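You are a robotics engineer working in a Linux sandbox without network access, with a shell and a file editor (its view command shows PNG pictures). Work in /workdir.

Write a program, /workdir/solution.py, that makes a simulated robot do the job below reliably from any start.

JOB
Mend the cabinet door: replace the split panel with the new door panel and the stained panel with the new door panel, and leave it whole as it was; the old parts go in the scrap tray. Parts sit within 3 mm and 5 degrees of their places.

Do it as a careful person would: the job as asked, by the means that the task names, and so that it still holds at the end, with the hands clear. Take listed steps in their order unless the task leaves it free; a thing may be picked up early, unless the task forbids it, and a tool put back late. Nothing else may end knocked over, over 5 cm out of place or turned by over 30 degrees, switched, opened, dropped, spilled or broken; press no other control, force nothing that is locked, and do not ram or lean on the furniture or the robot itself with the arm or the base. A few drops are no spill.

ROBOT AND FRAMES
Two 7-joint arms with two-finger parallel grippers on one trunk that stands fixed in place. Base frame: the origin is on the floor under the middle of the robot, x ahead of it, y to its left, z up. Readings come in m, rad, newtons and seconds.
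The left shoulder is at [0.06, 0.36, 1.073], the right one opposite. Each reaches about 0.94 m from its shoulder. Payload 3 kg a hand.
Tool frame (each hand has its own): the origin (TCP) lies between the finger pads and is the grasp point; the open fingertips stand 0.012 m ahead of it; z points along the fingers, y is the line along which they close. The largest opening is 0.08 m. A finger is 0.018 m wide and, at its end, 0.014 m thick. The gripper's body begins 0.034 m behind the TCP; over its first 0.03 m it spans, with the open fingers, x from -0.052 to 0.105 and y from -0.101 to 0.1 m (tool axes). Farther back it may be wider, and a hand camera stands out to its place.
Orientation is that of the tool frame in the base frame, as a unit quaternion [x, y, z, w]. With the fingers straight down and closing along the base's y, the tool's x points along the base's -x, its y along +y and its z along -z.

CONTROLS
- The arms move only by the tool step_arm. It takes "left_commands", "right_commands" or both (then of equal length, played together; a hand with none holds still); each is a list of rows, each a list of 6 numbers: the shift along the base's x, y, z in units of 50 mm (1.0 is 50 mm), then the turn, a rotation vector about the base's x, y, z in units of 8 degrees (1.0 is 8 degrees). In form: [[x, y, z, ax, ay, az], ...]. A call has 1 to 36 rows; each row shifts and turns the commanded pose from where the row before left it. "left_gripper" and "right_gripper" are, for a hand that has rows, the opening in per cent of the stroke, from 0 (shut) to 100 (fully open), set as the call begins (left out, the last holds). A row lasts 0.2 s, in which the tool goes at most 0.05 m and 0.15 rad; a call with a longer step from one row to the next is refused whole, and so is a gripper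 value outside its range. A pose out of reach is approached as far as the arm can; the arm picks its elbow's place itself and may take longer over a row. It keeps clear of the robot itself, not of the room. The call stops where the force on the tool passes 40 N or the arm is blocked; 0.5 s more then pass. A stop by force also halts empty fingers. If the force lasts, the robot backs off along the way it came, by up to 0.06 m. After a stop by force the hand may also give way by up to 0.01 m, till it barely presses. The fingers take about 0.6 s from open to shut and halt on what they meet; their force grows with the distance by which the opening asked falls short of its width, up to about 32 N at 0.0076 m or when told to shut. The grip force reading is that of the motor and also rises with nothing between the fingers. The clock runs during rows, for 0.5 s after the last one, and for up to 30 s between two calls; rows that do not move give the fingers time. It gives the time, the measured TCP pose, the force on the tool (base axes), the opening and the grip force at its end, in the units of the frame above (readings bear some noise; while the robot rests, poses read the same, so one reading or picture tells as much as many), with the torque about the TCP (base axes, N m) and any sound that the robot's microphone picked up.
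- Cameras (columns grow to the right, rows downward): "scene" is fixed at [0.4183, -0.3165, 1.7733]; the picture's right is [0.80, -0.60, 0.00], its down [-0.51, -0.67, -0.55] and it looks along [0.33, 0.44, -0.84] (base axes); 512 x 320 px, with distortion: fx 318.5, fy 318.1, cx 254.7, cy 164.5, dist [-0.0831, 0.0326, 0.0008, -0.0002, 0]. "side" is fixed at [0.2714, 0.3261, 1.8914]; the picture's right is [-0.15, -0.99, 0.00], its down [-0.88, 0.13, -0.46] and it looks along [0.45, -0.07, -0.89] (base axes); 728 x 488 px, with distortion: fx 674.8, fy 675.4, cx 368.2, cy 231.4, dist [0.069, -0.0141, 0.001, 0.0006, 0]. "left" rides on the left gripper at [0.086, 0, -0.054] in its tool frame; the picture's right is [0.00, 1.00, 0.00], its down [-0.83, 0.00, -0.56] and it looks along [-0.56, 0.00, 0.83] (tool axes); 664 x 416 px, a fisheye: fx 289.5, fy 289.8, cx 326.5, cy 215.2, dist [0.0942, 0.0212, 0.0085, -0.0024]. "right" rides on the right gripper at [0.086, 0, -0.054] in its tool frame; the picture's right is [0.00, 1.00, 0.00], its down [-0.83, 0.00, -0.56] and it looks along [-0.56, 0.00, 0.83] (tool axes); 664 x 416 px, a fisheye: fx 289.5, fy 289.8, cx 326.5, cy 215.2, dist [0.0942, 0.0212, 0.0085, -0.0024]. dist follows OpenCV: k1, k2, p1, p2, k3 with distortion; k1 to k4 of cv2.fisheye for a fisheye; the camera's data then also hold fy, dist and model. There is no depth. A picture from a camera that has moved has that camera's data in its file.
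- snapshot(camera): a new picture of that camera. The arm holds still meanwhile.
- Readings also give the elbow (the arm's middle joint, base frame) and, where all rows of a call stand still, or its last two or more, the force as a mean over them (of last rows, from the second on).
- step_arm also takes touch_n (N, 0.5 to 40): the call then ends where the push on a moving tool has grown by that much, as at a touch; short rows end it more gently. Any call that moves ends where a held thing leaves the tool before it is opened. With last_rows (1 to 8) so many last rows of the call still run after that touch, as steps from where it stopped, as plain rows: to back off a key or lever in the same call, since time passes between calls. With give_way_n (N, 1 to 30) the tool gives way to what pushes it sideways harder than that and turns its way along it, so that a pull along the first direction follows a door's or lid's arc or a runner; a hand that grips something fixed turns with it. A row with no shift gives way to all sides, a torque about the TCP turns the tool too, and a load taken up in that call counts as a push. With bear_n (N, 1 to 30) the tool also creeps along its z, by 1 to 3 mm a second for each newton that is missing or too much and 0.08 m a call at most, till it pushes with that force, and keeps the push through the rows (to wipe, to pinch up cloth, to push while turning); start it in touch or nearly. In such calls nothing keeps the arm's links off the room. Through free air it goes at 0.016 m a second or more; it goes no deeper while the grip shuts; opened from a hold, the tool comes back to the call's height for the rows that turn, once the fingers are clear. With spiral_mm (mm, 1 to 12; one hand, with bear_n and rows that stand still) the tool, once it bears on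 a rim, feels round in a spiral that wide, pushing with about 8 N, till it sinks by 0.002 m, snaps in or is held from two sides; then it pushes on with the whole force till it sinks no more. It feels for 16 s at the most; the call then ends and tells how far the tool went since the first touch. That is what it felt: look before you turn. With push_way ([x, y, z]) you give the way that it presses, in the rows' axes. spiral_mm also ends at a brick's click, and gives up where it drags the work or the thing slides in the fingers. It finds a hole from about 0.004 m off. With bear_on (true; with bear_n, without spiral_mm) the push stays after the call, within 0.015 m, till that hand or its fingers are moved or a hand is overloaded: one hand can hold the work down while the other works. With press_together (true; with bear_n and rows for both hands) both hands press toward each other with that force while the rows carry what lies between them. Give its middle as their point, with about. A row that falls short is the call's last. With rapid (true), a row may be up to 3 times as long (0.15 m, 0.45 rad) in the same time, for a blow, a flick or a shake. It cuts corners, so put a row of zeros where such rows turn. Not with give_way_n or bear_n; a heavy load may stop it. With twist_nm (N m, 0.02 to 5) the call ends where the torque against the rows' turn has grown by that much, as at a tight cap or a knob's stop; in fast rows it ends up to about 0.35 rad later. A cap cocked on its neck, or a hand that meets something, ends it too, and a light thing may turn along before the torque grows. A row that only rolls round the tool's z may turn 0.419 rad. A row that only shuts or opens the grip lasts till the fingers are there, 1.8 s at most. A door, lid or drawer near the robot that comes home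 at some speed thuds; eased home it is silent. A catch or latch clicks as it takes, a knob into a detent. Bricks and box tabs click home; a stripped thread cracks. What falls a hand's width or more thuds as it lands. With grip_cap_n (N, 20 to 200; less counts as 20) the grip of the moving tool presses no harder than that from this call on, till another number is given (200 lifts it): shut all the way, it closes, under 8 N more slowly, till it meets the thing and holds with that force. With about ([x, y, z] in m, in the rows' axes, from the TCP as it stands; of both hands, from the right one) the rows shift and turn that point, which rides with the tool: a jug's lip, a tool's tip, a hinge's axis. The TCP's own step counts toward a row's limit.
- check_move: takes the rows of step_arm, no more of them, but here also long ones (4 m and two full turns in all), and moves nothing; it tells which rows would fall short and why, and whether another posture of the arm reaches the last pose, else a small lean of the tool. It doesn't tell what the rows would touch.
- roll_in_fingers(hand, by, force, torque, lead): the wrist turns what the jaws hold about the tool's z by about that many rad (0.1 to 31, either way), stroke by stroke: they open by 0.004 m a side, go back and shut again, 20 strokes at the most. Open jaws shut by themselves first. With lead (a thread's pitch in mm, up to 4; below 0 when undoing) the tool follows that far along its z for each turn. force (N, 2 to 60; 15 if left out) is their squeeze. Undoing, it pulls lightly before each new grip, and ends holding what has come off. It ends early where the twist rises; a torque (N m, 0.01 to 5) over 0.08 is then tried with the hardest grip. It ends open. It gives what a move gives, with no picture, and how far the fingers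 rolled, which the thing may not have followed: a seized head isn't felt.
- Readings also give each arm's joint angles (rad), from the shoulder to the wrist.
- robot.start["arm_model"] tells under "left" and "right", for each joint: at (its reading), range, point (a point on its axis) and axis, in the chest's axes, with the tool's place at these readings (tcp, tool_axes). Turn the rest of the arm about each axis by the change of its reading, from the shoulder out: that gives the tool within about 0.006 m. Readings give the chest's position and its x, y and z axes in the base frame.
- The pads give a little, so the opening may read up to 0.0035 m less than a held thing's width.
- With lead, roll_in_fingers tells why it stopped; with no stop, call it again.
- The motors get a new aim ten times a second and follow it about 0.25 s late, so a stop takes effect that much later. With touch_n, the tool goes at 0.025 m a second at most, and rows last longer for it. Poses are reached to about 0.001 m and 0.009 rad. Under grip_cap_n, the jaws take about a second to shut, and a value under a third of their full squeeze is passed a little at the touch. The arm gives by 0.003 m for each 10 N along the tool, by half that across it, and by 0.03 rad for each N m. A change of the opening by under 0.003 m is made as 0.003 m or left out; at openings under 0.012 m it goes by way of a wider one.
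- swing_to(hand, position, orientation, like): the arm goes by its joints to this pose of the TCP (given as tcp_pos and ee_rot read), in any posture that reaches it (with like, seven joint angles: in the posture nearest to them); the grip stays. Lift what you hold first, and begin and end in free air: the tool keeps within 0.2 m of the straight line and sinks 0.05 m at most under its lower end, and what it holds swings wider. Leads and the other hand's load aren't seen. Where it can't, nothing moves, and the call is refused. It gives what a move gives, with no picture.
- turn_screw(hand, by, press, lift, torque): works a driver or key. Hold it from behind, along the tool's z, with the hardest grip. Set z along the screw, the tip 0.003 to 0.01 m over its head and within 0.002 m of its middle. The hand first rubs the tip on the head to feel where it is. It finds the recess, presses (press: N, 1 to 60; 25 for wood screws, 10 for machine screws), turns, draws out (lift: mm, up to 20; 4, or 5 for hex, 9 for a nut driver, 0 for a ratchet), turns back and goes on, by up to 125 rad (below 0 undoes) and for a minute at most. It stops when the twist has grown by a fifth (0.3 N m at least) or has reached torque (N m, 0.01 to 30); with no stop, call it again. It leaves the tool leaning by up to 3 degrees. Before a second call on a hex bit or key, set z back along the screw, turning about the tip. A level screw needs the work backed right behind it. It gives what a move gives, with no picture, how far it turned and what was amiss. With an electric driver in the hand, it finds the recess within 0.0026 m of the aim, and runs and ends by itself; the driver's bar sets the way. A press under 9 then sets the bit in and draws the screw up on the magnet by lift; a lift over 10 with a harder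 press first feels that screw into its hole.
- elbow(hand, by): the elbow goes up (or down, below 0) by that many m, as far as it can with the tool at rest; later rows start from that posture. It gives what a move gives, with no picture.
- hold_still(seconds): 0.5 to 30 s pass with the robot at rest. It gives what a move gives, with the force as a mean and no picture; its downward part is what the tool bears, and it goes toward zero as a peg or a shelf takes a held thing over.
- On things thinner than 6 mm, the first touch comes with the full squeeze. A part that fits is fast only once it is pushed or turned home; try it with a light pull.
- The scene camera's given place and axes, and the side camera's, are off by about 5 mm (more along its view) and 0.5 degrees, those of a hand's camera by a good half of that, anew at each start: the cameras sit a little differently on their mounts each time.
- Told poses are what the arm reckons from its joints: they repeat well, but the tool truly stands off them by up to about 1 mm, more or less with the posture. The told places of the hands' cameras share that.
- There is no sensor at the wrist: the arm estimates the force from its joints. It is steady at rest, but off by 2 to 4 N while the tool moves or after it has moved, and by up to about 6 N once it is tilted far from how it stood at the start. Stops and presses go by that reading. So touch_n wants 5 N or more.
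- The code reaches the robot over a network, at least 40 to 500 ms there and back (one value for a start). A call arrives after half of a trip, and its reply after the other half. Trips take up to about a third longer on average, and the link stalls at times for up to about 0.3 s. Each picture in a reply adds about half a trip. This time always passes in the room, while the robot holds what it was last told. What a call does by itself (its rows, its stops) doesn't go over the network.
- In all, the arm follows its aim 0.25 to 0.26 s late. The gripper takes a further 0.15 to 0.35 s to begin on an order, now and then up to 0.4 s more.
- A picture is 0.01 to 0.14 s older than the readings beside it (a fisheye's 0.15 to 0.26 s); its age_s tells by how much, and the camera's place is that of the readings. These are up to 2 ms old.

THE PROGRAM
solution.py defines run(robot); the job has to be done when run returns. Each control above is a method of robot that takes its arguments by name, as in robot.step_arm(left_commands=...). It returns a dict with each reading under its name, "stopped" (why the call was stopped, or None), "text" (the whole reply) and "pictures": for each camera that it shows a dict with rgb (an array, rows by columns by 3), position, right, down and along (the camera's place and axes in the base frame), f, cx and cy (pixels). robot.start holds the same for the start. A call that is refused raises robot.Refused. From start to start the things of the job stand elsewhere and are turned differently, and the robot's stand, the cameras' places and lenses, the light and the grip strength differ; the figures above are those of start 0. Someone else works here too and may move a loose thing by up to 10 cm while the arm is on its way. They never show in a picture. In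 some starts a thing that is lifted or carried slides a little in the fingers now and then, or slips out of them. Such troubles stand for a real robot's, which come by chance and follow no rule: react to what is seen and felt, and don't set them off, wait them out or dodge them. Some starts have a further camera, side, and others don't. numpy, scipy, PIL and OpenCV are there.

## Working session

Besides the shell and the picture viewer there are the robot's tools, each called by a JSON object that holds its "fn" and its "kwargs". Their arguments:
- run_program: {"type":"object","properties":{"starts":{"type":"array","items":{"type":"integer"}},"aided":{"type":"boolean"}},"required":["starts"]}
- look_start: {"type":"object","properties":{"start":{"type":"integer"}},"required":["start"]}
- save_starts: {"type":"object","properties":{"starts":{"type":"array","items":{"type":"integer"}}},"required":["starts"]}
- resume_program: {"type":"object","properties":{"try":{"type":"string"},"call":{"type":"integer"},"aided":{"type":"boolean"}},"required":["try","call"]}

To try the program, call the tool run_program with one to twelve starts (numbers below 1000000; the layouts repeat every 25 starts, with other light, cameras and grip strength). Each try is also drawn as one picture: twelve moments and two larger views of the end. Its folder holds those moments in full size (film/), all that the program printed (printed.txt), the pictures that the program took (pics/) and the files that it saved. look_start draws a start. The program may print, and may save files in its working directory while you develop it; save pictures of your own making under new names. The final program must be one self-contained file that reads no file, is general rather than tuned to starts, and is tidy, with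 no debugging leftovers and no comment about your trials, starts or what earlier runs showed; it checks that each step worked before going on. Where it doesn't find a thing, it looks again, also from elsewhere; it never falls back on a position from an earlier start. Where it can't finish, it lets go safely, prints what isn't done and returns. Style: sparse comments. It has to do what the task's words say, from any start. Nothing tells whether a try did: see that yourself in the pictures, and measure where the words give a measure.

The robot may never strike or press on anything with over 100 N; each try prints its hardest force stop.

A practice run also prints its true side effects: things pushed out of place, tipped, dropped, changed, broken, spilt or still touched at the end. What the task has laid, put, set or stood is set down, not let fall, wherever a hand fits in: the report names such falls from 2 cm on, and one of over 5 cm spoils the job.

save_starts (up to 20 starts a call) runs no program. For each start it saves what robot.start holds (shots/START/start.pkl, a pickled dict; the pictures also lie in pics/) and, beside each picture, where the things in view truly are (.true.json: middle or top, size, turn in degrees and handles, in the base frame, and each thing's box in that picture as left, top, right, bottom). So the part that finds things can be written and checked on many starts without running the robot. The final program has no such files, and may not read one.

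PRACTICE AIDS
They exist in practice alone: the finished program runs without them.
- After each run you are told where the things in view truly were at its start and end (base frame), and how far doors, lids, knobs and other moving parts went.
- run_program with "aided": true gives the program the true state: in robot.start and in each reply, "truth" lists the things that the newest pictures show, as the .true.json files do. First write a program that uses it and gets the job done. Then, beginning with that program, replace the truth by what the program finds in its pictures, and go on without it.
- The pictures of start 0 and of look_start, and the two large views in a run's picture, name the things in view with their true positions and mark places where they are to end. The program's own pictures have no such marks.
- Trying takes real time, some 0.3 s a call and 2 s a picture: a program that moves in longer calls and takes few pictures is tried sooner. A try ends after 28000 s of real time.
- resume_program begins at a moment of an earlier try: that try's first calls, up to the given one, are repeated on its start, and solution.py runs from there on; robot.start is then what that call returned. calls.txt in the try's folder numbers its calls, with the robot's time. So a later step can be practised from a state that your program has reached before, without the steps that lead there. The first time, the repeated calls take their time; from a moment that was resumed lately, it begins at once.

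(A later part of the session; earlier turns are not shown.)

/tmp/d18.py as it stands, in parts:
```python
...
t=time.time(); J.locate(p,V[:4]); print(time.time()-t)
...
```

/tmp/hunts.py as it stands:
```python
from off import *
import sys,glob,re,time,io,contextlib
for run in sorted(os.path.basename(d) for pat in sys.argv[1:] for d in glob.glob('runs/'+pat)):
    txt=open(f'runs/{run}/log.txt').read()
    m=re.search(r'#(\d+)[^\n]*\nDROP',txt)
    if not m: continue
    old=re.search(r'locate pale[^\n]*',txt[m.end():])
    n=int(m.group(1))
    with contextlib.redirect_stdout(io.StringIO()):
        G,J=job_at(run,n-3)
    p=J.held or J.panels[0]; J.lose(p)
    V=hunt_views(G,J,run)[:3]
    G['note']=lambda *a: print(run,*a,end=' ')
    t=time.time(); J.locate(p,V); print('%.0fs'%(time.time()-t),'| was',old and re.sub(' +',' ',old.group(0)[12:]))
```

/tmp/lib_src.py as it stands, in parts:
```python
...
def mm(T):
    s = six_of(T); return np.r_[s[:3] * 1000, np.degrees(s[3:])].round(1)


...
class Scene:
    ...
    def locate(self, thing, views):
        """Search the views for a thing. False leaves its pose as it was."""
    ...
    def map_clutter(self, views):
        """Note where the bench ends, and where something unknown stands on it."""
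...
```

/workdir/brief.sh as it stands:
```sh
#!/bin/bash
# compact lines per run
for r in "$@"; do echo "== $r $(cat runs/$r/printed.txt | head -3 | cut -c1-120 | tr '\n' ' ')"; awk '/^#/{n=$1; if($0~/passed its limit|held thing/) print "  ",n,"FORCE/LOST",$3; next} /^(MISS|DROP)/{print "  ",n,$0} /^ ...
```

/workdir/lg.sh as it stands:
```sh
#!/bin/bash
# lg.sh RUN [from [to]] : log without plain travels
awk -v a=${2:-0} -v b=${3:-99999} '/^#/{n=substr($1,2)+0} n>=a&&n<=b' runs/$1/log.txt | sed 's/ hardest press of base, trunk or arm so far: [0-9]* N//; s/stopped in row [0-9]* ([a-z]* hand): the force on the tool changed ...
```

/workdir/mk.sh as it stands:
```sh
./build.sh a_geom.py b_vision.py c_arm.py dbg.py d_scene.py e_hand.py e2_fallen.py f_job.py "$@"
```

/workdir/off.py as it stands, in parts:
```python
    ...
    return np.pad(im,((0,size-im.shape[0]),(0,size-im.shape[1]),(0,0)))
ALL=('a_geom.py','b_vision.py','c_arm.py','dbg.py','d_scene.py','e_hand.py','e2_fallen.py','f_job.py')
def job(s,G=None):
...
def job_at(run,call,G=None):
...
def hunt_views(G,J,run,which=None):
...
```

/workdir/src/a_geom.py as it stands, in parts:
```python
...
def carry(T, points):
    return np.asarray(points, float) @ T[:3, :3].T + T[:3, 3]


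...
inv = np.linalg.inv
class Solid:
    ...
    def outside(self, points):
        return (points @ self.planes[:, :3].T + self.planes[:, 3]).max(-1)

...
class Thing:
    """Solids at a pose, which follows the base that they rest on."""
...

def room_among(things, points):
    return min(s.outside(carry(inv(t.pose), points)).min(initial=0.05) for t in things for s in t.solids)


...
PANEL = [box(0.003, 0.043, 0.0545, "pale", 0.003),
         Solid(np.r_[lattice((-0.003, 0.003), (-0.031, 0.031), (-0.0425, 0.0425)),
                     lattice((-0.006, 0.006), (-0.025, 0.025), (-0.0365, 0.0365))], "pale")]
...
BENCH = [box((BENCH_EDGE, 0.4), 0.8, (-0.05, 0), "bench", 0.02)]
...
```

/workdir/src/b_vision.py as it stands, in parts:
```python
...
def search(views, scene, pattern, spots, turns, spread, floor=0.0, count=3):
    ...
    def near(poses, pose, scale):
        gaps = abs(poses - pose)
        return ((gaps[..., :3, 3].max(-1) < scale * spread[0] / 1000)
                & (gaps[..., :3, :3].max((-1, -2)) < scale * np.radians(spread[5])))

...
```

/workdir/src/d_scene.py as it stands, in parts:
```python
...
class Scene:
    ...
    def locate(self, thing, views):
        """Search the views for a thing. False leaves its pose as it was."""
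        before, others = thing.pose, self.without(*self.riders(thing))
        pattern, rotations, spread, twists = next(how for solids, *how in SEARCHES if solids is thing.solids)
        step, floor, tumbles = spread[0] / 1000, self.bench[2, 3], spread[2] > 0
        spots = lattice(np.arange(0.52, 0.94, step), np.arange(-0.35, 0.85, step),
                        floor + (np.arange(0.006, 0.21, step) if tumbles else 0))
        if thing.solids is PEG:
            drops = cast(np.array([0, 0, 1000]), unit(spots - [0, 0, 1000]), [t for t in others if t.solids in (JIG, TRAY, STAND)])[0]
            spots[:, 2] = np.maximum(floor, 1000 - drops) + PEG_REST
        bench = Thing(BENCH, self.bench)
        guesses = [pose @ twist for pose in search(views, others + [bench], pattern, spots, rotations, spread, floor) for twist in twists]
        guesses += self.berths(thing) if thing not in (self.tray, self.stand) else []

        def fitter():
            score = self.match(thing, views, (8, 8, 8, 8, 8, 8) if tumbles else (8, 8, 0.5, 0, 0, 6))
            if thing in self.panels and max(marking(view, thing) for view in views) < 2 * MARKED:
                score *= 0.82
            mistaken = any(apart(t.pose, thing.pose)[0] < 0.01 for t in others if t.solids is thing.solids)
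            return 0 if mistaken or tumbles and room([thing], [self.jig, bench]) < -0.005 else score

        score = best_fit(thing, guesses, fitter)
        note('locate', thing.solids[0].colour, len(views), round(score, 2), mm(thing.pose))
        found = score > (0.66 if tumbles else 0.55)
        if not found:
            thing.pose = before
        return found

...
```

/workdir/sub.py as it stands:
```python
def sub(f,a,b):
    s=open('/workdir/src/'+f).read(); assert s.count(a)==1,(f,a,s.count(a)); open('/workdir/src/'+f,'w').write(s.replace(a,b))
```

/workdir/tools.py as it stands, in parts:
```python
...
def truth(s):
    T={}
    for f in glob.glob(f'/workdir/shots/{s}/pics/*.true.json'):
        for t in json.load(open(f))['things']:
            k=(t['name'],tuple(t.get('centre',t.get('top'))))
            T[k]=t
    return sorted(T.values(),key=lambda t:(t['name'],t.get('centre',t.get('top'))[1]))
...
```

```bash
cd /workdir && python3 - <<'E'
from sub import sub
sub('a_geom.py','''def room_among(things, points):
    return min(s.outside(carry(inv(t.pose), points)).min(initial=0.05) for t in things for s in t.solids)
''','''def gaps(things, points):
    """How far each point lies outside some things."""
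    return np.min([s.outside(carry(inv(t.pose), points)) for t in things for s in t.solids], 0)


def room_among(things, points):
    return gaps(things, points).min(initial=0.05)
''')
sub('b_vision.py','''        gaps = abs(poses - pose)
        return ((gaps[..., :3, 3].max(-1) < scale * spread[0] / 1000)
                & (gaps[..., :3, :3].max((-1, -2)) < scale * np.radians(spread[5])))''','''        off = abs(poses - pose)
        return ((off[..., :3, 3].max(-1) < scale * spread[0] / 1000)
                & (off[..., :3, :3].max((-1, -2)) < scale * np.radians(spread[5])))''')
sub('d_scene.py','''        bench = Thing(BENCH, self.bench)
        guesses =''','''        if thing.solids is PANEL:
            spots = spots[(spots[:, 2] < floor + 0.065) | (gaps(others, spots) < 0.05)]
        bench = Thing(BENCH, self.bench)
        guesses =''')
E
sed -i 's/V\[:4\]/V[:3]/g' /tmp/d18.py; python3 /tmp/d18.py | sed 's/  */ /g; s/np.float64//g; s/array//g' | cut -c1-200 | head -8
```

```text
replay ended Stop(76)
False 6
search [([ 838.9, -308.2, 806.1, 26.4, 22.8, -80. ]), ([ 842.2, -320.5, 816.2, 24.9, 7.8, 89.1]), ([ 867.4, -312.9, 797.1, 33.1, -9.2, 85.1])]
 match 0.58 [720.2 387.3 880.7 -5.9 5.1 -5.4] [(0.198), (0.0), (0.0)]
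 match 0.48 [787.9 -48.6 748.7 19.6 89.3 -18.6] [(0.028), (0.01), (0.02)]
 match 0.7 [ 748.1 -143.1 743.3 19.8 90. -19.9] [(0.038), (0.044), (0.029)]
locate pale 3 0.58 [720.2 387.3 880.7 -5.9 5.1 -5.4]
8.935272693634033
```

```bash
cd /workdir && cat > /tmp/d18b.py <<'E'
from off import *
G,J=job_at('059_start18',76)
V=hunt_views(G,J,'059_start18')[:3]
p=J.panels[0]; mm=G['mm']
J.map_clutter(V); b=J.brink[J.brink[:,0]>.6]; print(np.unique(b[:,1].round(2)))
s0=G['search']
def s1(v,sc,pat,spots,*a,**k):
    spots=spots[spots[:,1]>-0.2]
    r=s0(v,sc,pat,spots,*a,**k); print('search',[mm(x) for x in r]); return r
G['search']=s1
J.locate(p,V)
E
python3 /tmp/d18b.py | sed 's/  */ /g; s/array//g'
```

```text
replay ended Stop(76)
[-0.51 -0.49 -0.48 -0.46 -0.45 -0.43 -0.42 -0.4 -0.39 -0.37 -0.36 -0.34 -0.33 -0.31 0.92 0.93 0.95 0.96 0.98 0.99 1.01]
search [([623.3, 46.6, 781.9, 69.9, -75.1, -80.3]), ([615.9, 47.6, 793.5, 70.2, 66.8, 55.7]), ([616.6, 47.2, 791.8, 48.6, -80.3, -64.2])]
locate pale 3 0.76 [619.8 45.3 780.7 89.3 -7.1 -7.2]
```

```bash
cd /workdir && python3 - <<'E'
from sub import sub
sub('d_scene.py','np.arange(-0.35, 0.85, step)','np.arange(-0.25, 0.85, step)')
E
(python3 /tmp/hunts.py '058_*' > /tmp/h1.txt 2>&1 &  python3 /tmp/hunts.py '059_*' > /tmp/h2.txt 2>&1; wait); cat /tmp/h1.txt /tmp/h2.txt | sed 's/  */ /g'; python3 - <<'E'
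import sys; sys.path.insert(0,'/workdir')
import tools, numpy as np
for s in range(25):
    t=[t for t in tools.truth(s) if t['name']=='scrap tray inside'][0]; print(np.round(t['top'][:2],2),end=' ')
E
```

```text
058_start10 locate pale 3 0.9 [630.7 398. 763.6 80.2 44.3 -46.7] 7s | was 3 0.9 [630.7 398. 763.6 -82.4 47. 44.5]
058_start12 locate pale 3 0.94 [630.3 436.6 764.2 80.1 43.1 -46.8] 7s | was 3 0.94 [630.3 436.6 764.2 80.1 43. -46.7]
058_start13 locate pale 3 0.84 [636.2 205.4 764.5 87.1 34. -52.7] 12s | was 3 0.85 [636.2 205.4 764.7 86.9 33.9 -52.6]
058_start14 locate pale 3 0.92 [628.8 210.5 784. -69.9 66.9 71.8] 8s | was 3 0.94 [628.9 210.6 784.1 -69.6 67.3 72.1]
058_start15 locate pale 3 0.97 [814.2 33.8 769. -50.9 97.3 17.3] 6s | was 3 0.97 [814.2 33.8 769. -50.9 97.3 17.4]
058_start8 locate pale 3 0.91 [605. 95.5 777.9 16.8 116.3 -9.8] 9s | was 3 0.91 [605. 95.5 777.9 16.8 116.3 -9.8]
059_start10 locate pale 3 0.89 [629.9 349.6 763.4 80.1 44.6 -45.1] 7s | was 3 0.86 [629.7 349.6 763.5 -83. 46.2 45.8]
059_start13 locate pale 3 0.88 [638.6 151.3 770.9 159.5 -0.8 -83.3] 10s | was 3 0.9 [ 638.8 151.2 770.9 -160. 0.2 82.3]
059_start14 locate pale 3 0.91 [658.7 391.1 807.5 125.6 -38.5 -87.4] 8s | was 3 0.42 [707.5 -97.7 755.8 -62.6 74.8 62.3]
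059_start16 locate pale 3 0.91 [ 639.9 309.8 754. 138.7 1.6 -112.7] 8s | was 3 0.92 [ 639.8 309.8 754.3 138. 1.7 -113.6]
059_start17 locate pale 3 0.84 [614.8 120.7 765.4 94.6 18.7 -67.7] 13s | was 3 0.85 [614.8 120.6 765.4 94.6 18.7 -67.7]
059_start18 locate pale 3 0.75 [619.8 45.3 780.6 9.7 122.8 122.3] 15s | was 3 0.46 [716.5 388.3 886.1 5.8 4.1 -9.6]
[ 0.73 -0.08] [ 0.72 -0.1 ] [ 0.7  -0.04] [ 0.71 -0.07] [ 0.74 -0.09] [ 0.79 -0.05] [ 0.69 -0.08] [ 0.72 -0.09] [ 0.73 -0.1 ] [ 0.79 -0.09] [ 0.71 -0.13] [ 0.7  -0.09] [ 0.74 -0.07] [ 0.67 -0.09] [ 0.68 -0.08] [ 0.76 -0.1 ] [ 0.72 -0.09] [ 0.7  -0.03] [ 0.74 -0.09] [ 0.68 -0.03] [ 0.69 -0.04] [ 0.69 -0.06] [ 0.8  -0.07] [ 0.68 -0.08] [ 0.68 -0.13] 
```

```bash
cd /workdir && cp -r src bak/v4e && ./mk.sh && tail -3 solution.py && python3 -m py_compile solution.py && echo ok
```

```text
def run(robot):
    Job(robot).mend()
ok
```

{"fn": "run_program", "kwargs": {"starts": [64,65,66,67,68,69,70,71,72,73,74,75]}}

```text
start 64: the program ran to its end; ended at 469 s after 215 calls; force stops 0; side effects: none; picture: runs/060_start64/film.png
truly, at the start (base frame, m): door rail middle [0.71, 0.29, 0.911], turned -90.0 degrees; door panel middle [0.678, 0.647, 0.802], turned -114.0 degrees; door panel middle [0.733, 0.623, 0.802], turned -114.0 degrees; door panel middle [0.71, 0.189, 0.841], turned -90.0 degrees; walnut peg middle [0.7, 0.449, 0.911], turned -90.0 degrees; walnut peg middle [0.7, 0.131, 0.911], turned -90.0 degrees; split panel middle [0.71, 0.391, 0.841], turned -90.0 degrees; stained panel middle [0.71, 0.29, 0.841], turned -90.0 degrees; scrap tray inside top [0.682, -0.075, 0.746], turned -99.0 degrees; scrap tray middle [0.682, -0.075, 0.757], turned -99.0 degrees; panelled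 door frame middle [0.71, 0.29, 0.842], turned -90.0 degrees
truly, at the end (base frame, m): door rail middle [0.709, 0.289, 0.911], turned -90.0 degrees; door panel middle [0.709, 0.39, 0.841], turned -90.0 degrees; door panel middle [0.71, 0.289, 0.841], turned -90.0 degrees; door panel middle [0.71, 0.188, 0.841], turned -90.0 degrees; walnut peg middle [0.7, 0.448, 0.911], turned -90.0 degrees; walnut peg middle [0.7, 0.13, 0.911], turned -90.0 degrees; split panel middle [0.715, -0.035, 0.752], turned 79.0 degrees; stained panel middle [0.705, -0.11, 0.755], turned -100.0 degrees; scrap tray inside top [0.682, -0.075, 0.746], turned -99.0 degrees; panelled door frame middle [0.71, 0.289, 0.842], turned -90.0 degrees; panel stand middle [0.704, 0.636, 0.764], turned -114.0 degrees

start 65: the program ran to its end; ended at 477 s after 214 calls; force stops 0; side effects: none; picture: runs/060_start65/film.png
truly, at the start (base frame, m): door rail middle [0.71, 0.29, 0.911], turned -90.0 degrees; door panel middle [0.701, 0.554, 0.802], turned -80.0 degrees; door panel middle [0.76, 0.564, 0.802], turned -80.0 degrees; door panel middle [0.71, 0.189, 0.841], turned -90.0 degrees; walnut peg middle [0.7, 0.449, 0.911], turned -90.0 degrees; walnut peg middle [0.7, 0.131, 0.911], turned -90.0 degrees; split panel middle [0.71, 0.391, 0.841], turned -90.0 degrees; stained panel middle [0.71, 0.29, 0.841], turned -90.0 degrees; scrap tray inside top [0.76, -0.095, 0.746], turned -98.0 degrees
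truly, at the end (base frame, m): door rail middle [0.71, 0.289, 0.911], turned -90.0 degrees; door panel middle [0.71, 0.39, 0.841], turned -90.0 degrees; door panel middle [0.71, 0.289, 0.841], turned -90.0 degrees; door panel middle [0.71, 0.188, 0.841], turned -90.0 degrees; walnut peg middle [0.7, 0.448, 0.911], turned -90.0 degrees; walnut peg middle [0.7, 0.13, 0.911], turned -90.0 degrees; split panel middle [0.788, -0.05, 0.752], turned 79.0 degrees; stained panel middle [0.774, -0.13, 0.754], turned -95.0 degrees; scrap tray inside top [0.76, -0.095, 0.746], turned -98.0 degrees; panelled door frame middle [0.71, 0.289, 0.842], turned -90.0 degrees; panel stand middle [0.731, 0.559, 0.764], turned -80.0 degrees

start 66: the program ran to its end; ended at 568 s after 207 calls; force stops 0; side effects: door stained on the floor; picture: runs/060_start66/film.png
truly, at the start (base frame, m): door rail middle [0.71, 0.29, 0.911], turned -90.0 degrees; door panel middle [0.607, 0.59, 0.802], turned -92.0 degrees; door panel middle [0.667, 0.588, 0.802], turned -92.0 degrees; door panel middle [0.71, 0.189, 0.841], turned -90.0 degrees; walnut peg middle [0.7, 0.449, 0.911], turned -90.0 degrees; walnut peg middle [0.7, 0.131, 0.911], turned -90.0 degrees; split panel middle [0.71, 0.391, 0.841], turned -90.0 degrees; stained panel middle [0.71, 0.29, 0.841], turned -90.0 degrees; scrap tray inside top [0.725, -0.094, 0.746], turned -66.0 degrees; scrap tray middle [0.725, -0.094, 0.757], turned -66.0 degrees; panelled door frame middle [0.71, 0.29, 0.842], turned -90.0 degrees
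truly, at the end (base frame, m): door rail middle [0.71, 0.289, 0.911], turned -90.0 degrees; door panel middle [0.71, 0.39, 0.841], turned -90.0 degrees; door panel middle [0.71, 0.289, 0.841], turned -90.0 degrees; door panel middle [0.71, 0.188, 0.841], turned -90.0 degrees; walnut peg middle [0.7, 0.448, 0.911], turned -90.0 degrees; walnut peg middle [0.7, 0.13, 0.911], turned -90.0 degrees; split panel middle [0.73, -0.041, 0.752], turned 110.0 degrees; stained panel middle [0.419, 0.212, 0.006], turned 26.0 degrees; scrap tray inside top [0.725, -0.094, 0.746], turned -66.0 degrees; panelled door frame middle [0.71, 0.289, 0.842], turned -90.0 degrees; panel stand middle [0.638, 0.589, 0.764], turned -92.0 degrees

start 67: the program ran to its end; ended at 502 s after 224 calls; force stops 0; side effects: none; picture: runs/060_start67/film.png
truly, at the start (base frame, m): door rail middle [0.71, 0.29, 0.911], turned -90.0 degrees; door panel middle [0.681, 0.605, 0.802], turned -127.0 degrees; door panel middle [0.729, 0.569, 0.802], turned -127.0 degrees; door panel middle [0.71, 0.189, 0.841], turned -90.0 degrees; walnut peg middle [0.7, 0.449, 0.911], turned -90.0 degrees; walnut peg middle [0.7, 0.131, 0.911], turned -90.0 degrees; split panel middle [0.71, 0.391, 0.841], turned -90.0 degrees; stained panel middle [0.71, 0.29, 0.841], turned -90.0 degrees; scrap tray inside top [0.697, -0.032, 0.746], turned -89.0 degrees; panelled door frame middle [0.71, 0.29, 0.842], turned -90.0 degrees; panel stand middle [0.705, 0.587, 0.764], turned -127.0 degrees
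truly, at the end (base frame, m): door rail middle [0.709, 0.289, 0.911], turned -90.0 degrees; door panel middle [0.71, 0.39, 0.841], turned -90.0 degrees; door panel middle [0.709, 0.29, 0.841], turned -90.0 degrees; door panel middle [0.71, 0.188, 0.841], turned -90.0 degrees; walnut peg middle [0.7, 0.448, 0.911], turned -90.0 degrees; walnut peg middle [0.7, 0.13, 0.911], turned -90.0 degrees; split panel middle [0.718, -0.03, 0.752], turned 87.0 degrees; stained panel middle [0.726, -0.085, 0.759], turned -89.0 degrees; scrap tray inside top [0.697, -0.032, 0.746], turned -89.0 degrees; panelled door frame middle [0.71, 0.289, 0.842], turned -90.0 degrees; panel stand middle [0.705, 0.587, 0.764], turned -127.0 degrees; scrap tray middle [0.697, -0.032, 0.757], turned -89.0 degrees

start 68: the program ran to its end; ended at 472 s after 214 calls; force stops 0; side effects: none; picture: runs/060_start68/film.png
truly, at the start (base frame, m): door rail middle [0.71, 0.29, 0.911], turned -90.0 degrees; door panel middle [0.768, 0.563, 0.802], turned -84.0 degrees; door panel middle [0.827, 0.569, 0.802], turned -84.0 degrees; door panel middle [0.71, 0.189, 0.841], turned -90.0 degrees; walnut peg middle [0.7, 0.449, 0.911], turned -90.0 degrees; walnut peg middle [0.7, 0.131, 0.911], turned -90.0 degrees; split panel middle [0.71, 0.391, 0.841], turned -90.0 degrees; stained panel middle [0.71, 0.29, 0.841], turned -90.0 degrees; scrap tray inside top [0.742, -0.087, 0.746], turned -115.0 degrees
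truly, at the end (base frame, m): door rail middle [0.71, 0.289, 0.911], turned -90.0 degrees; door panel middle [0.709, 0.39, 0.841], turned -90.0 degrees; door panel middle [0.71, 0.289, 0.841], turned -90.0 degrees; door panel middle [0.71, 0.188, 0.841], turned -90.0 degrees; walnut peg middle [0.7, 0.448, 0.911], turned -90.0 degrees; walnut peg middle [0.7, 0.13, 0.911], turned -90.0 degrees; split panel middle [0.784, -0.057, 0.752], turned 61.0 degrees; stained panel middle [0.755, -0.127, 0.755], turned -116.0 degrees; scrap tray inside top [0.742, -0.087, 0.746], turned -115.0 degrees; panelled door frame middle [0.71, 0.289, 0.842], turned -90.0 degrees; panel stand middle [0.797, 0.566, 0.764], turned -84.0 degrees

start 69: the program ran to its end; ended at 530 s after 215 calls; force stops 0; side effects: none; picture: runs/060_start69/film.png
truly, at the start (base frame, m): door rail middle [0.71, 0.34, 0.911], turned -90.0 degrees; door panel middle [0.678, 0.665, 0.802], turned -109.0 degrees; door panel middle [0.735, 0.646, 0.802], turned -109.0 degrees; door panel middle [0.71, 0.239, 0.841], turned -90.0 degrees; walnut peg middle [0.7, 0.499, 0.911], turned -90.0 degrees; walnut peg middle [0.7, 0.181, 0.911], turned -90.0 degrees; split panel middle [0.71, 0.441, 0.841], turned -90.0 degrees; stained panel middle [0.71, 0.34, 0.841], turned -90.0 degrees; scrap tray inside top [0.676, -0.033, 0.746], turned -99.0 degrees; scrap tray middle [0.676, -0.033, 0.757], turned -99.0 degrees
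truly, at the end (base frame, m): door rail middle [0.71, 0.339, 0.911], turned -90.0 degrees; door panel middle [0.71, 0.44, 0.841], turned -90.0 degrees; door panel middle [0.709, 0.339, 0.841], turned -90.0 degrees; door panel middle [0.71, 0.238, 0.841], turned -90.0 degrees; walnut peg middle [0.7, 0.498, 0.911], turned -90.0 degrees; walnut peg middle [0.7, 0.18, 0.911], turned -90.0 degrees; split panel middle [0.702, 0.01, 0.752], turned 78.0 degrees; stained panel middle [0.7, -0.066, 0.755], turned -101.0 degrees; scrap tray inside top [0.676, -0.033, 0.746], turned -99.0 degrees; panelled door frame middle [0.71, 0.339, 0.842], turned -90.0 degrees; panel stand middle [0.707, 0.656, 0.764], turned -109.0 degrees

start 70: the program ran to its end; ended at 514 s after 235 calls; force stops 0; side effects: none; picture: runs/060_start70/film.png
truly, at the start (base frame, m): door rail middle [0.71, 0.29, 0.911], turned -90.0 degrees; door panel middle [0.747, 0.565, 0.802], turned -62.0 degrees; door panel middle [0.8, 0.594, 0.802], turned -62.0 degrees; door panel middle [0.71, 0.189, 0.841], turned -90.0 degrees; walnut peg middle [0.7, 0.449, 0.911], turned -90.0 degrees; walnut peg middle [0.7, 0.131, 0.911], turned -90.0 degrees; split panel middle [0.71, 0.391, 0.841], turned -90.0 degrees; stained panel middle [0.71, 0.29, 0.841], turned -90.0 degrees; scrap tray inside top [0.686, -0.044, 0.746], turned -78.0 degrees; panelled door frame middle [0.71, 0.29, 0.842], turned -90.0 degrees; scrap tray middle [0.686, -0.044, 0.757], turned -78.0 degrees
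truly, at the end (base frame, m): door rail middle [0.709, 0.289, 0.911], turned -90.0 degrees; door panel middle [0.71, 0.39, 0.841], turned -90.0 degrees; door panel middle [0.71, 0.288, 0.841], turned -90.0 degrees; door panel middle [0.71, 0.188, 0.841], turned -90.0 degrees; walnut peg middle [0.7, 0.448, 0.911], turned -90.0 degrees; walnut peg middle [0.7, 0.13, 0.911], turned -90.0 degrees; split panel middle [0.7, 0.007, 0.752], turned 99.0 degrees; stained panel middle [0.72, -0.066, 0.755], turned -80.0 degrees; scrap tray inside top [0.686, -0.044, 0.746], turned -78.0 degrees; panelled door frame middle [0.71, 0.289, 0.842], turned -90.0 degrees; panel stand middle [0.773, 0.58, 0.764], turned -61.0 degrees; scrap tray middle [0.686, -0.044, 0.757], turned -78.0 degrees

start 71: the program ran to its end; ended at 529 s after 215 calls; force stops 0; side effects: none; picture: runs/060_start71/film.png
truly, at the start (base frame, m): door rail middle [0.71, 0.29, 0.911], turned -90.0 degrees; door panel middle [0.61, 0.596, 0.802], turned -88.0 degrees; door panel middle [0.67, 0.598, 0.802], turned -88.0 degrees; door panel middle [0.71, 0.189, 0.841], turned -90.0 degrees; walnut peg middle [0.7, 0.449, 0.911], turned -90.0 degrees; walnut peg middle [0.7, 0.131, 0.911], turned -90.0 degrees; split panel middle [0.71, 0.391, 0.841], turned -90.0 degrees; stained panel middle [0.71, 0.29, 0.841], turned -90.0 degrees; scrap tray inside top [0.69, -0.057, 0.746], turned -93.0 degrees; scrap tray middle [0.69, -0.057, 0.757], turned -93.0 degrees; panel stand middle [0.64, 0.597, 0.764], turned -88.0 degrees; panelled door frame middle [0.71, 0.29, 0.842], turned -90.0 degrees
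truly, at the end (base frame, m): door rail middle [0.709, 0.29, 0.911], turned -90.0 degrees; door panel middle [0.71, 0.391, 0.841], turned -90.0 degrees; door panel middle [0.709, 0.29, 0.841], turned -90.0 degrees; door panel middle [0.71, 0.189, 0.841], turned -90.0 degrees; walnut peg middle [0.7, 0.449, 0.911], turned -90.0 degrees; walnut peg middle [0.7, 0.131, 0.911], turned -90.0 degrees; split panel middle [0.716, -0.058, 0.752], turned 82.0 degrees; stained panel middle [0.721, 0.0, 0.758], turned -95.0 degrees; scrap tray inside top [0.69, -0.056, 0.746], turned -93.0 degrees; panelled door frame middle [0.71, 0.29, 0.842], turned -90.0 degrees; panel stand middle [0.64, 0.597, 0.764], turned -88.0 degrees; scrap tray middle [0.69, -0.056, 0.757], turned -93.0 degrees

start 72: the program ran to its end; ended at 496 s after 215 calls; force stops 0; side effects: none; picture: runs/060_start72/film.png
truly, at the start (base frame, m): door rail middle [0.71, 0.29, 0.911], turned -90.0 degrees; door panel middle [0.794, 0.544, 0.802], turned -111.0 degrees; door panel middle [0.85, 0.523, 0.802], turned -111.0 degrees; door panel middle [0.71, 0.189, 0.841], turned -90.0 degrees; walnut peg middle [0.7, 0.449, 0.911], turned -90.0 degrees; walnut peg middle [0.7, 0.131, 0.911], turned -90.0 degrees; split panel middle [0.71, 0.391, 0.841], turned -90.0 degrees; stained panel middle [0.71, 0.29, 0.841], turned -90.0 degrees; scrap tray inside top [0.799, -0.072, 0.746], turned -92.0 degrees; panelled door frame middle [0.71, 0.29, 0.842], turned -90.0 degrees
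truly, at the end (base frame, m): door rail middle [0.71, 0.289, 0.911], turned -90.0 degrees; door panel middle [0.71, 0.39, 0.841], turned -90.0 degrees; door panel middle [0.71, 0.29, 0.841], turned -90.0 degrees; door panel middle [0.71, 0.188, 0.841], turned -90.0 degrees; walnut peg middle [0.7, 0.448, 0.911], turned -90.0 degrees; walnut peg middle [0.7, 0.13, 0.911], turned -90.0 degrees; split panel middle [0.826, -0.026, 0.752], turned 84.0 degrees; stained panel middle [0.829, -0.05, 0.764], turned -92.0 degrees; scrap tray inside top [0.799, -0.072, 0.746], turned -92.0 degrees; panelled door frame middle [0.71, 0.289, 0.842], turned -90.0 degrees; panel stand middle [0.822, 0.533, 0.764], turned -111.0 degrees

start 73: the program ran to its end; ended at 492 s after 198 calls; force stops 0; side effects: none; picture: runs/060_start73/film.png
truly, at the start (base frame, m): door rail middle [0.71, 0.24, 0.911], turned -90.0 degrees; door panel middle [0.722, 0.499, 0.802], turned -79.0 degrees; door panel middle [0.781, 0.51, 0.802], turned -79.0 degrees; door panel middle [0.71, 0.139, 0.841], turned -90.0 degrees; walnut peg middle [0.7, 0.399, 0.911], turned -90.0 degrees; walnut peg middle [0.7, 0.081, 0.911], turned -90.0 degrees; split panel middle [0.71, 0.341, 0.841], turned -90.0 degrees; stained panel middle [0.71, 0.24, 0.841], turned -90.0 degrees; scrap tray inside top [0.684, -0.081, 0.746], turned -96.0 degrees; panelled door frame middle [0.71, 0.24, 0.842], turned -90.0 degrees; scrap tray middle [0.684, -0.081, 0.757], turned -96.0 degrees
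truly, at the end (base frame, m): door rail middle [0.71, 0.24, 0.911], turned -90.0 degrees; door panel middle [0.71, 0.341, 0.841], turned -90.0 degrees; door panel middle [0.71, 0.241, 0.841], turned -90.0 degrees; door panel middle [0.71, 0.14, 0.841], turned -90.0 degrees; walnut peg middle [0.7, 0.4, 0.911], turned -90.0 degrees; walnut peg middle [0.626, 0.076, 0.747], turned -91.0 degrees; split panel middle [0.71, -0.082, 0.752], turned 81.0 degrees; stained panel middle [0.707, -0.134, 0.759], turned -95.0 degrees; scrap tray inside top [0.684, -0.081, 0.746], turned -96.0 degrees; panelled door frame middle [0.71, 0.241, 0.842], turned -90.0 degrees
Stopped because a part lies where the fingers cannot take it. Not done: put the second peg back.

start 74: the program ran to its end; ended at 527 s after 240 calls; force stops 0; side effects: none; picture: runs/060_start74/film.png
truly, at the start (base frame, m): door rail middle [0.71, 0.24, 0.911], turned -90.0 degrees; door panel middle [0.791, 0.522, 0.802], turned -111.0 degrees; door panel middle [0.848, 0.501, 0.802], turned -111.0 degrees; door panel middle [0.71, 0.139, 0.841], turned -90.0 degrees; walnut peg middle [0.7, 0.399, 0.911], turned -90.0 degrees; walnut peg middle [0.7, 0.081, 0.911], turned -90.0 degrees; split panel middle [0.71, 0.341, 0.841], turned -90.0 degrees; stained panel middle [0.71, 0.24, 0.841], turned -90.0 degrees; scrap tray inside top [0.681, -0.128, 0.746], turned -90.0 degrees
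truly, at the end (base frame, m): door rail middle [0.709, 0.239, 0.911], turned -90.0 degrees; door panel middle [0.709, 0.34, 0.841], turned -90.0 degrees; door panel middle [0.709, 0.239, 0.841], turned -90.0 degrees; door panel middle [0.71, 0.138, 0.841], turned -90.0 degrees; walnut peg middle [0.7, 0.398, 0.911], turned -90.0 degrees; walnut peg middle [0.7, 0.08, 0.911], turned -90.0 degrees; split panel middle [0.702, -0.08, 0.752], turned 88.0 degrees; stained panel middle [0.709, -0.158, 0.754], turned -91.0 degrees; scrap tray inside top [0.681, -0.128, 0.746], turned -90.0 degrees; panelled door frame middle [0.71, 0.239, 0.842], turned -90.0 degrees; panel stand middle [0.819, 0.511, 0.764], turned -111.0 degrees

start 75: the program ran to its end; ended at 488 s after 216 calls; force stops 0; side effects: none; picture: runs/060_start75/film.png
truly, at the start (base frame, m): door rail middle [0.71, 0.29, 0.911], turned -90.0 degrees; door panel middle [0.708, 0.621, 0.802], turned -108.0 degrees; door panel middle [0.765, 0.603, 0.802], turned -108.0 degrees; door panel middle [0.71, 0.189, 0.841], turned -90.0 degrees; walnut peg middle [0.7, 0.449, 0.911], turned -90.0 degrees; walnut peg middle [0.7, 0.131, 0.911], turned -90.0 degrees; split panel middle [0.71, 0.391, 0.841], turned -90.0 degrees; stained panel middle [0.71, 0.29, 0.841], turned -90.0 degrees; scrap tray inside top [0.727, -0.075, 0.746], turned -102.0 degrees; panelled door frame middle [0.71, 0.29, 0.842], turned -90.0 degrees; panel stand middle [0.737, 0.612, 0.764], turned -108.0 degrees
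truly, at the end (base frame, m): door rail middle [0.71, 0.289, 0.911], turned -90.0 degrees; door panel middle [0.71, 0.39, 0.841], turned -90.0 degrees; door panel middle [0.71, 0.289, 0.841], turned -90.0 degrees; door panel middle [0.71, 0.188, 0.841], turned -90.0 degrees; walnut peg middle [0.7, 0.448, 0.911], turned -90.0 degrees; walnut peg middle [0.7, 0.13, 0.911], turned -90.0 degrees; split panel middle [0.757, -0.032, 0.752], turned 75.0 degrees; stained panel middle [0.749, -0.111, 0.754], turned -102.0 degrees; scrap tray inside top [0.727, -0.075, 0.746], turned -102.0 degrees; panelled door frame middle [0.71, 0.289, 0.842], turned -90.0 degrees; panel stand middle [0.737, 0.612, 0.764], turned -108.0 degrees
```

```bash
cd /workdir && ./brief.sh $(ls runs | grep 060_) | cut -c1-170
```

```text
== 060_start64 
 pegs 0.2 0.0 F -5.0 T 0.6 F -0.6 T 0.5 | short 0.8 1.7 0.2 1.0 0.4 | min gauge 0.69 match 0.8 set 0.76 seated 0.73
== 060_start65 
 pegs 0.3 0.2 T -0.3 F 0.3 F -0.8 T 0.5 | short 0.2 0.2 -0.0 0.5 -0.1 | min gauge 0.67 match 0.78 set 0.84 seated 0.76
== 060_start66 
 #113 FORCE/LOST travel:629<go:799<approach:969
 #114 MISS scrap a part slipped out of the fingers
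 #119 locate pale 3 0.75 [732. -22. 769.5 -15.5 84.9 24.4]
 pegs 0.0 -0.0 F -5.6 T 0.0 T -0.1 F 0.5 | short 0.5 2.3 1.7 -0.0 | min gauge 0.69 match 0.82 set 0.86 seated 0.76
== 060_start67 
 #176 MISS fit_peg the fingers missed the part
 pegs 0.2 0.0 F -2.6 T 0.4 F -4.0 T 0.5 | short 0.6 1.4 -0.1 1.6 0.2 | min gauge 0.71 match 0.64 set 0.77 seated 0.76
== 060_start68 
 pegs 0.1 -0.1 F -3.8 T 0.2 F -2.7 T 0.6 | short 0.1 1.8 0.7 1.7 1.4 | min gauge 0.68 match 0.81 set 0.77 seated 0.7
== 060_start69 
 pegs 0.2 0.0 F -4.1 T 0.5 F -4.3 T 0.4 | short 0.4 0.7 0.4 0.9 0.0 | min gauge 0.75 match 0.79 set 0.8 seated 0.76
== 060_start70 
 #195 FORCE/LOST shove:1139<pick:1134<pick:1475
 #195 MISS fit_peg a part slipped out of the fingers
 #196 locate brown 1 0.84 [ 585.9 111.9 746.9 -0. -0. -174. ]
 #210 MISS fit_peg a peg had to be taken anew
 pegs 0.2 0.1 F -1.8 T 0.4 F -4.5 T 0.4 | short -0.2 1.5 0.6 1.1 0.6 | min gauge 0.75 match 0.76 set 0.76 seated 0.76
== 060_start71 
 pegs 0.1 -0.1 F -3.7 T 0.6 F -1.6 T 0.8 | short -0.0 1.1 0.3 0.3 -0.1 | min gauge 0.76 match 0.82 set 0.55 seated 0.76
== 060_start72 
 pegs 0.3 -0.1 F -5.1 T 0.2 F -2.3 T 0.4 | short -0.0 1.4 1.2 1.5 -0.1 | min gauge 0.71 match 0.79 set 0.59 seated 0.76
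== 060_start73 Stopped because a part lies where the fingers cannot take it. Not done: put the second peg back. 
 #193 MISS fit_peg a part lies where the fingers cannot take it
 #193 MISS fit_peg a part lies where the fingers cannot take it
 #193 MISS fit_peg a part lies where the fingers cannot take it
 #193 MISS fit_peg a part lies where the fingers cannot take it
 #193 MISS fit_peg a part lies where the fingers cannot take it
 #193 MISS fit_peg a part lies where the fingers cannot take it
 #193 MISS fit_peg a part lies where the fingers cannot take it
 #193 MISS fit_peg a part lies where the fingers cannot take it
 #193 MISS waits a part lies where the fingers cannot take it
 #196 MISS fit_peg a part lies where the fingers cannot take it
 #196 MISS fit_peg a part lies where the fingers cannot take it
 #196 MISS fit_peg a part lies where the fingers cannot take it
 #196 MISS fit_peg a part lies where the fingers cannot take it
 #196 MISS fit_peg a part lies where the fingers cannot take it
 #196 MISS fit_peg a part lies where the fingers cannot take it
 #196 MISS fit_peg a part lies where the fingers cannot take it
 #196 MISS fit_peg a part lies where the fingers cannot take it
 #196 MISS waits a part lies where the fingers cannot take it
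 pegs 0.0 0.0 F -4.2 T 0.2 | short 2.2 4.1 0.2 2.9 0.3 | min gauge 0.69 match 0.73 set 0.67 seated 0.76
== 060_start74 
 #197 MISS fit_peg the fingers missed the part
 #198 locate brown 1 0.83 [616.2 0.9 746.8 0. 0. -33.7]
 #207 MISS fit_peg the fingers missed the part
 #214 MISS fit_peg the fingers missed the part
 pegs 0.2 0.1 F -3.6 T 0.5 F -1.2 T 0.6 | short 0.2 0.2 0.4 1.1 0.5 | min gauge 0.6 match 0.79 set 0.8 seated 0.59
== 060_start75 
 pegs 0.3 0.0 F -4.3 T 0.1 T -0.5 F 0.4 | short -0.0 1.0 -0.3 0.4 0.1 | min gauge 0.61 match 0.82 set 0.8 seated 0.76
```

View /workdir/runs/060_start66/film.png

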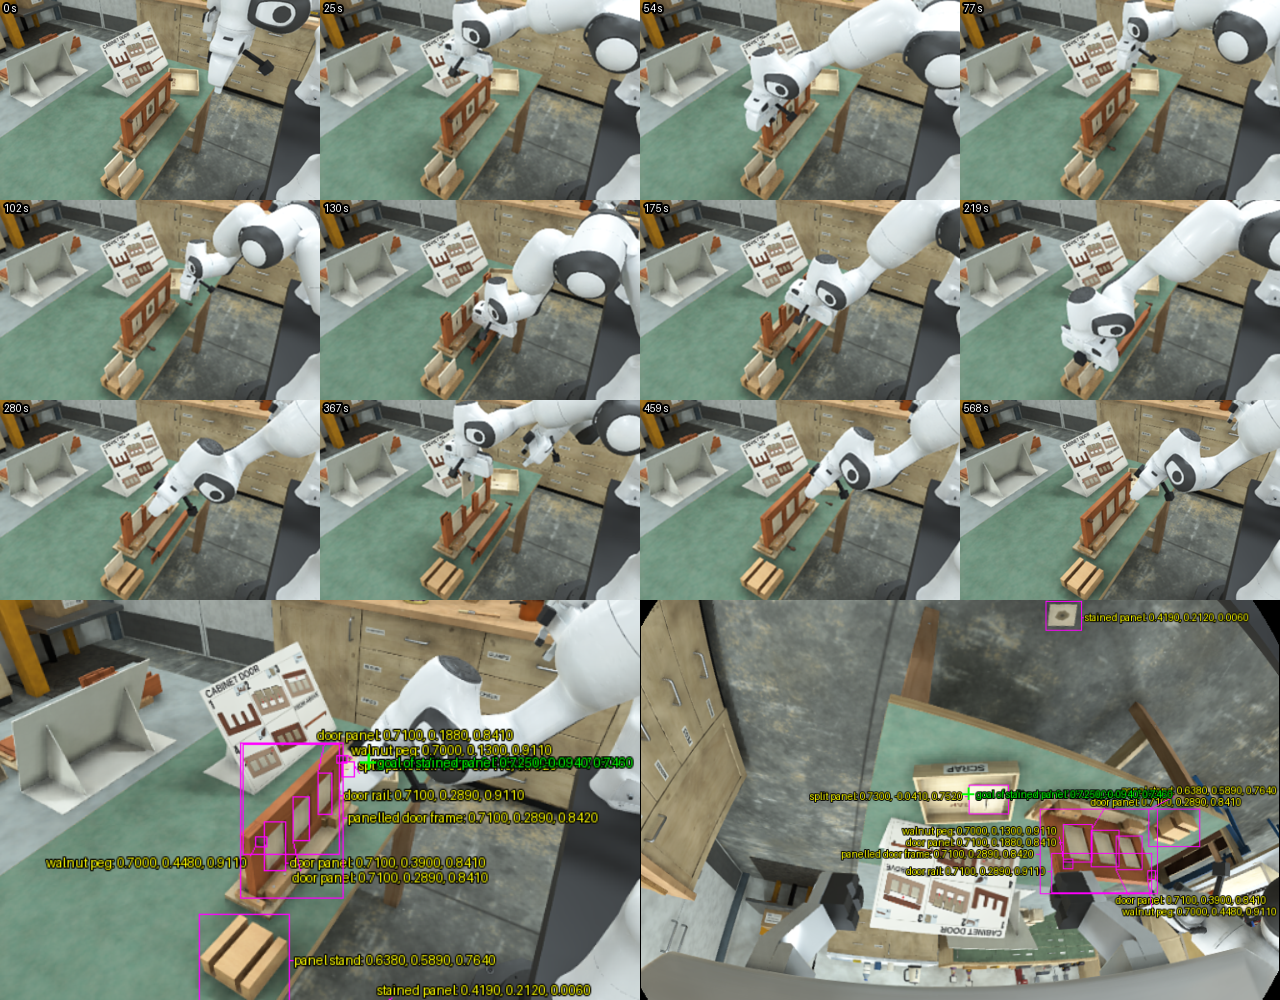

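```bash
cd /workdir && awk '/^#/{n=substr($1,2)+0} n>=104&&n<=121' runs/060_start66/log.txt | sed 's/  */ /g; s/:[0-9]*//g' | cut -c1-260; echo; ./lg.sh 060_start73 160 194 | uniq; grep -n 'match set' runs/060_start73/log.txt
```

```text
#105 288s travel<grasp<pick l [0.7105, 0.2887, 0.9097] F [-0.2, 0.8, 0.8] g 0.0343
#106 291s grasp<pick<pick l [0.7106, 0.2891, 0.8692] F [-1.8, 0.5, 0.8] g 0.0343
#107 293s grip<grasp<pick l [0.7104, 0.2891, 0.8692] F [-1.4, 0.5, 0.6] g 0.0119
#108 299s shove<pick<pick l [0.7099, 0.2893, 0.9983] F [0.2, 1.0, -0.6] g 0.0119
#109 303s travel<inspect<scrap r [0.5301, 0.1709, 1.0851] F [1.5, -0.2, -0.6] g 0.0801
#112 308s travel<inspect<scrap r [0.3599, -0.26, 1.1199] F [0.0, 0.7, -0.6] g 0.0801
gauge 0.88 [ 0.2 -0.8 1.5 0.1 0. -0.2]
#113 311s travel<go<approach l [0.6074, 0.2895, 1.0137] F [0.4, -0.1, 1.0] g 0.0 heard thud stopped in row 6 (left hand) the held thing left the tool; the commanded pose is now the measured one
#114 312s back_off<go<approach l [0.6069, 0.2896, 1.044] F [0.4, 0.1, 0.5] g 0.0 heard thud, thud
MISS scrap a part slipped out of the fingers
#115 316s travel<go<hunt l [0.6096, 0.2883, 1.04] F [-0.3, 0.1, 0.4] g 0.0801
#117 321s travel<go<hunt l [0.6306, 0.1878, 1.0396] F [-0.6, 0.3, 0.0] g 0.0801
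#119 328s travel<go<hunt l [0.6606, 0.339, 1.0398] F [-0.6, -0.3, 0.5] g 0.0801
locate pale 3 0.75 [732. -22. 769.5 -15.5 84.9 24.4]
#121 346s travel<go<approach l [0.6679, 0.5887, 0.8939] F [0.3, -1.1, -0.5] g 0.0343
match tan 0.85 0.5 0.1
grip [ 0. 0. 27.5 0. 0. 0. ] 0.012

#160 372s travel<fit_rail l [0.7095, 0.2452, 0.9622] F [0.3, 1.2, -0.9] g 0.0211
#161 378s shove<fit_rail l [0.71, 0.2457, 0.9455] F [-0.8, 0.7, -0.5] g 0.0211
#162 380s shove<fit_rail l [0.7105, 0.2408, 0.9449] F [-1.4, 1.7, -1.8] g 0.0211
rail y -2.5
#163 385s shove<fit_rail l [0.7105, 0.2404, 0.9385] F [-1.6, 0.0, -1.9] g 0.0211
#164 390s shove<fit_rail l [0.7099, 0.2404, 0.9052] F [-1.6, 0.5, 4.3] g 0.0211
gauge 0.77 [ 0.3 0.8 -0.6 0.1 0.1 -0.1]
feed short 0.3
#166 392s grip<let_go<settle l [0.7098, 0.2404, 0.9053] F [0.3, -0.2, 0.6] g 0.0432
#167 394s travel<let_go<settle l [0.7102, 0.2404, 0.9627] F [-0.3, 0.9, -0.3] g 0.0432
seated 0.89 [-0. 0. 0.2 0.1 -0. 0. ] 0.4
match brown 0.82 0.7 0.2
grip [-12.5 0. 6.1 0. 0. 90. ] 0.0148
#172 403s travel<grasp<pick l [0.6004, 0.4626, 0.7925] F [-1.3, 0.3, 0.5] g 0.0369
#173 406s grasp<pick<pick l [0.6, 0.4627, 0.7522] F [-1.2, 0.1, -0.1] g 0.0369
#174 408s grip<grasp<pick l [0.6003, 0.4629, 0.7521] F [-0.4, 0.6, 2.1] g 0.0137
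#175 409s shove<pick<pick l [0.6003, 0.4625, 0.7717] F [0.6, 0.3, -1.6] g 0.0137
gauge 0.69 [ 3.3 0.5 0.4 -0. -2.7 0.2]
#178 415s travel<start_peg<fit_peg l [0.6595, 0.3994, 0.9162] F [-1.1, 1.0, -0.3] g 0.0137
#179 421s shove<start_peg<fit_peg l [0.6751, 0.4, 0.917] F [-3.7, 2.1, 0.2] g 0.0137
peg depth -9.0
#180 423s shove<start_peg<fit_peg l [0.6847, 0.4001, 0.9168] F [-13.2, 1.0, 2.2] g 0.0137
snap False
#181 424s shove<start_peg<fit_peg l [0.6832, 0.4001, 0.9163] F [-0.9, 0.1, -0.2] g 0.0137
#182 426s grip<let_go<start_peg l [0.6833, 0.4002, 0.9167] F [-1.2, 0.5, 0.0] g 0.0356
#183 428s travel<let_go<start_peg l [0.6867, 0.4006, 0.9767] F [-0.9, 0.7, -0.8] g 0.0356
peg out 0.71 -4.2
#187 433s fit_peg<mend l [0.6581, 0.4005, 0.9127] F [-0.9, 0.4, 1.6] g 0.0
#188 437s fit_peg<mend l [0.6727, 0.4001, 0.912] F [-22.6, -0.3, 3.2] g 0.0 heard snap
snap True
#189 438s travel<fit_peg l [0.658, 0.4003, 0.9228] F [0.7, -0.3, -1.6] g 0.0
peg out 0.81 0.2
match brown 0.77 0.7 0.1
MISS fit_peg a part lies where the fingers cannot take it
MISS waits a part lies where the fingers cannot take it
29:match set 0.82 [-2.4 -3.  -0.1  0.   0.  -0.3]
44:match set 0.84 [-3.4 -3.5 -0.1  0.   0.  -0.5]
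58:match set 0.92 [0.4 0.  0.1 0.  0.  0.3]
```

```bash
cd /workdir && ./lg.sh 060_start67 168 182; echo; ./lg.sh 060_start74 190 222; echo; ./lg.sh 060_start70 188 200
```

```text
seated 0.92 [ 0. -0. 0. 0.1 -0. -0. ] 0.2
match brown 0.85 0.1 0.5
grip [ -9. 0. 6.1 0. 0. 120. ] 0.023
#172 407s travel<grasp<pick l [0.6047, 0.5178, 0.7927] F [-1.0, -0.7, 0.1] g 0.0451
#173 410s grasp<pick<pick l [0.6046, 0.5177, 0.7521] F [-0.9, -2.0, 1.6] g 0.0451
#174 412s grip<grasp<pick l [0.6044, 0.5177, 0.7521] F [0.4, -1.5, -0.4] g 0.0137
#175 414s grip<grasp<pick l [0.6044, 0.5177, 0.7521] F [0.2, -1.8, -0.6] g 0.0446
#176 416s travel<grasp<pick l [0.6043, 0.5178, 0.8171] F [-0.2, 0.0, -0.5] g 0.0446
MISS fit_peg the fingers missed the part
match brown 0.64 8.7 24.1
match brown 0.88 0.4 4.4
grip [-12.5 0. 6.1 0. 0. 90. ] 0.0148
#181 420s travel<grasp<pick l [0.5932, 0.5115, 0.7914] F [-0.3, -2.0, 1.0] g 0.0367
#182 423s grasp<pick<pick l [0.5935, 0.5116, 0.7523] F [0.0, -1.4, 1.7] g 0.0367

match brown 0.8 0.3 0.2
grip [-12.5 0. 6.1 0. 0. 90. ] 0.0148
#193 439s travel<grasp<pick l [0.6166, 0.0771, 0.7928] F [0.8, -0.7, 0.5] g 0.0358
#194 442s grasp<pick<pick l [0.6168, 0.0773, 0.7527] F [-0.1, -0.9, -0.6] g 0.0358
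#195 444s grip<grasp<pick l [0.6169, 0.0773, 0.7526] F [-0.1, -0.9, -0.6] g 0.0
#196 446s grip<grasp<pick l [0.6168, 0.0773, 0.7526] F [-0.2, -0.9, -0.5] g 0.0371
#197 448s travel<grasp<pick l [0.6167, 0.077, 0.8178] F [-0.4, -0.1, 0.4] g 0.0371
MISS fit_peg the fingers missed the part
locate brown 1 0.83 [616.2 0.9 746.8 0. 0. -33.7]
match brown 0.82 0.4 1.7
grip [-9. 0. 6.1 0. 0. 60. ] 0.023
#203 461s travel<grasp<pick l [0.6087, 0.0057, 0.7934] F [0.8, -1.7, 0.6] g 0.0448
#204 464s grasp<pick<pick l [0.6092, 0.0059, 0.7526] F [0.5, -0.1, 1.9] g 0.0448
#205 466s grip<grasp<pick l [0.6091, 0.0058, 0.7526] F [0.6, -0.3, 0.7] g 0.0192
#206 468s grip<grasp<pick l [0.6091, 0.0059, 0.7526] F [0.6, -0.5, 0.8] g 0.0454
#207 470s travel<grasp<pick l [0.6088, 0.0055, 0.8175] F [0.6, -1.1, -0.8] g 0.0454
MISS fit_peg the fingers missed the part
match brown 0.79 0.5 0.2
grip [-9. 0. 6.1 0. 0. 60. ] 0.023
#210 473s travel<grasp<pick l [0.6083, 0.0056, 0.7921] F [0.5, -0.4, -0.1] g 0.0454
#211 475s grasp<pick<pick l [0.6093, 0.0057, 0.7526] F [1.8, -0.6, 1.5] g 0.0454
#212 477s grip<grasp<pick l [0.6092, 0.0057, 0.7526] F [1.8, -0.5, 1.6] g 0.0138
#213 479s grip<grasp<pick l [0.6092, 0.0057, 0.7526] F [1.9, -0.5, 1.6] g 0.0448
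#214 481s travel<grasp<pick l [0.6095, 0.0057, 0.818] F [1.3, -0.2, -0.4] g 0.0448
MISS fit_peg the fingers missed the part
match brown 0.84 4.6 28.3
match brown 0.84 0.1 0.5
grip [-12.5 0. 6.1 0. 0. 90. ] 0.0148
#219 486s travel<grasp<pick l [0.6061, 0.0126, 0.7924] F [-0.7, -0.2, 1.1] g 0.0368
#220 488s grasp<pick<pick l [0.6063, 0.0122, 0.7528] F [1.2, -0.1, 0.2] g 0.0368
#221 490s grip<grasp<pick l [0.6063, 0.0123, 0.7527] F [1.1, -0.1, 0.2] g 0.0134
#222 493s shove<pick<pick l [0.6064, 0.0131, 0.8079] F [-1.0, 0.4, -0.2] g 0.0134

peg out 0.81 0.4
match brown 0.81 0.4 0.4
grip [-12.5 0. 6.1 0. 0. 90. ] 0.0148
#192 431s travel<grasp<pick l [0.6173, 0.1335, 0.7929] F [1.5, 1.1, 1.5] g 0.0361
#193 434s grasp<pick<pick l [0.6175, 0.1329, 0.7523] F [0.1, 0.8, 1.6] g 0.0361
#194 436s grip<grasp<pick l [0.6175, 0.1329, 0.7524] F [0.8, 0.9, 1.3] g 0.0136
#195 438s shove<pick<pick l [0.6171, 0.1332, 0.8083] F [0.4, -0.4, -2.3] g 0.0 stopped in row 10 (left hand) the held thing left the tool
MISS fit_peg a part slipped out of the fingers
locate brown 1 0.84 [ 585.9 111.9 746.9 -0. -0. -174. ]
match brown 0.84 0.0 0.8
grip [-12.5 0. 6.1 -0. -0. -90. ] 0.0148
#200 446s travel<grasp<pick l [0.5979, 0.113, 0.7931] F [0.5, 0.3, 1.3] g 0.0368
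```

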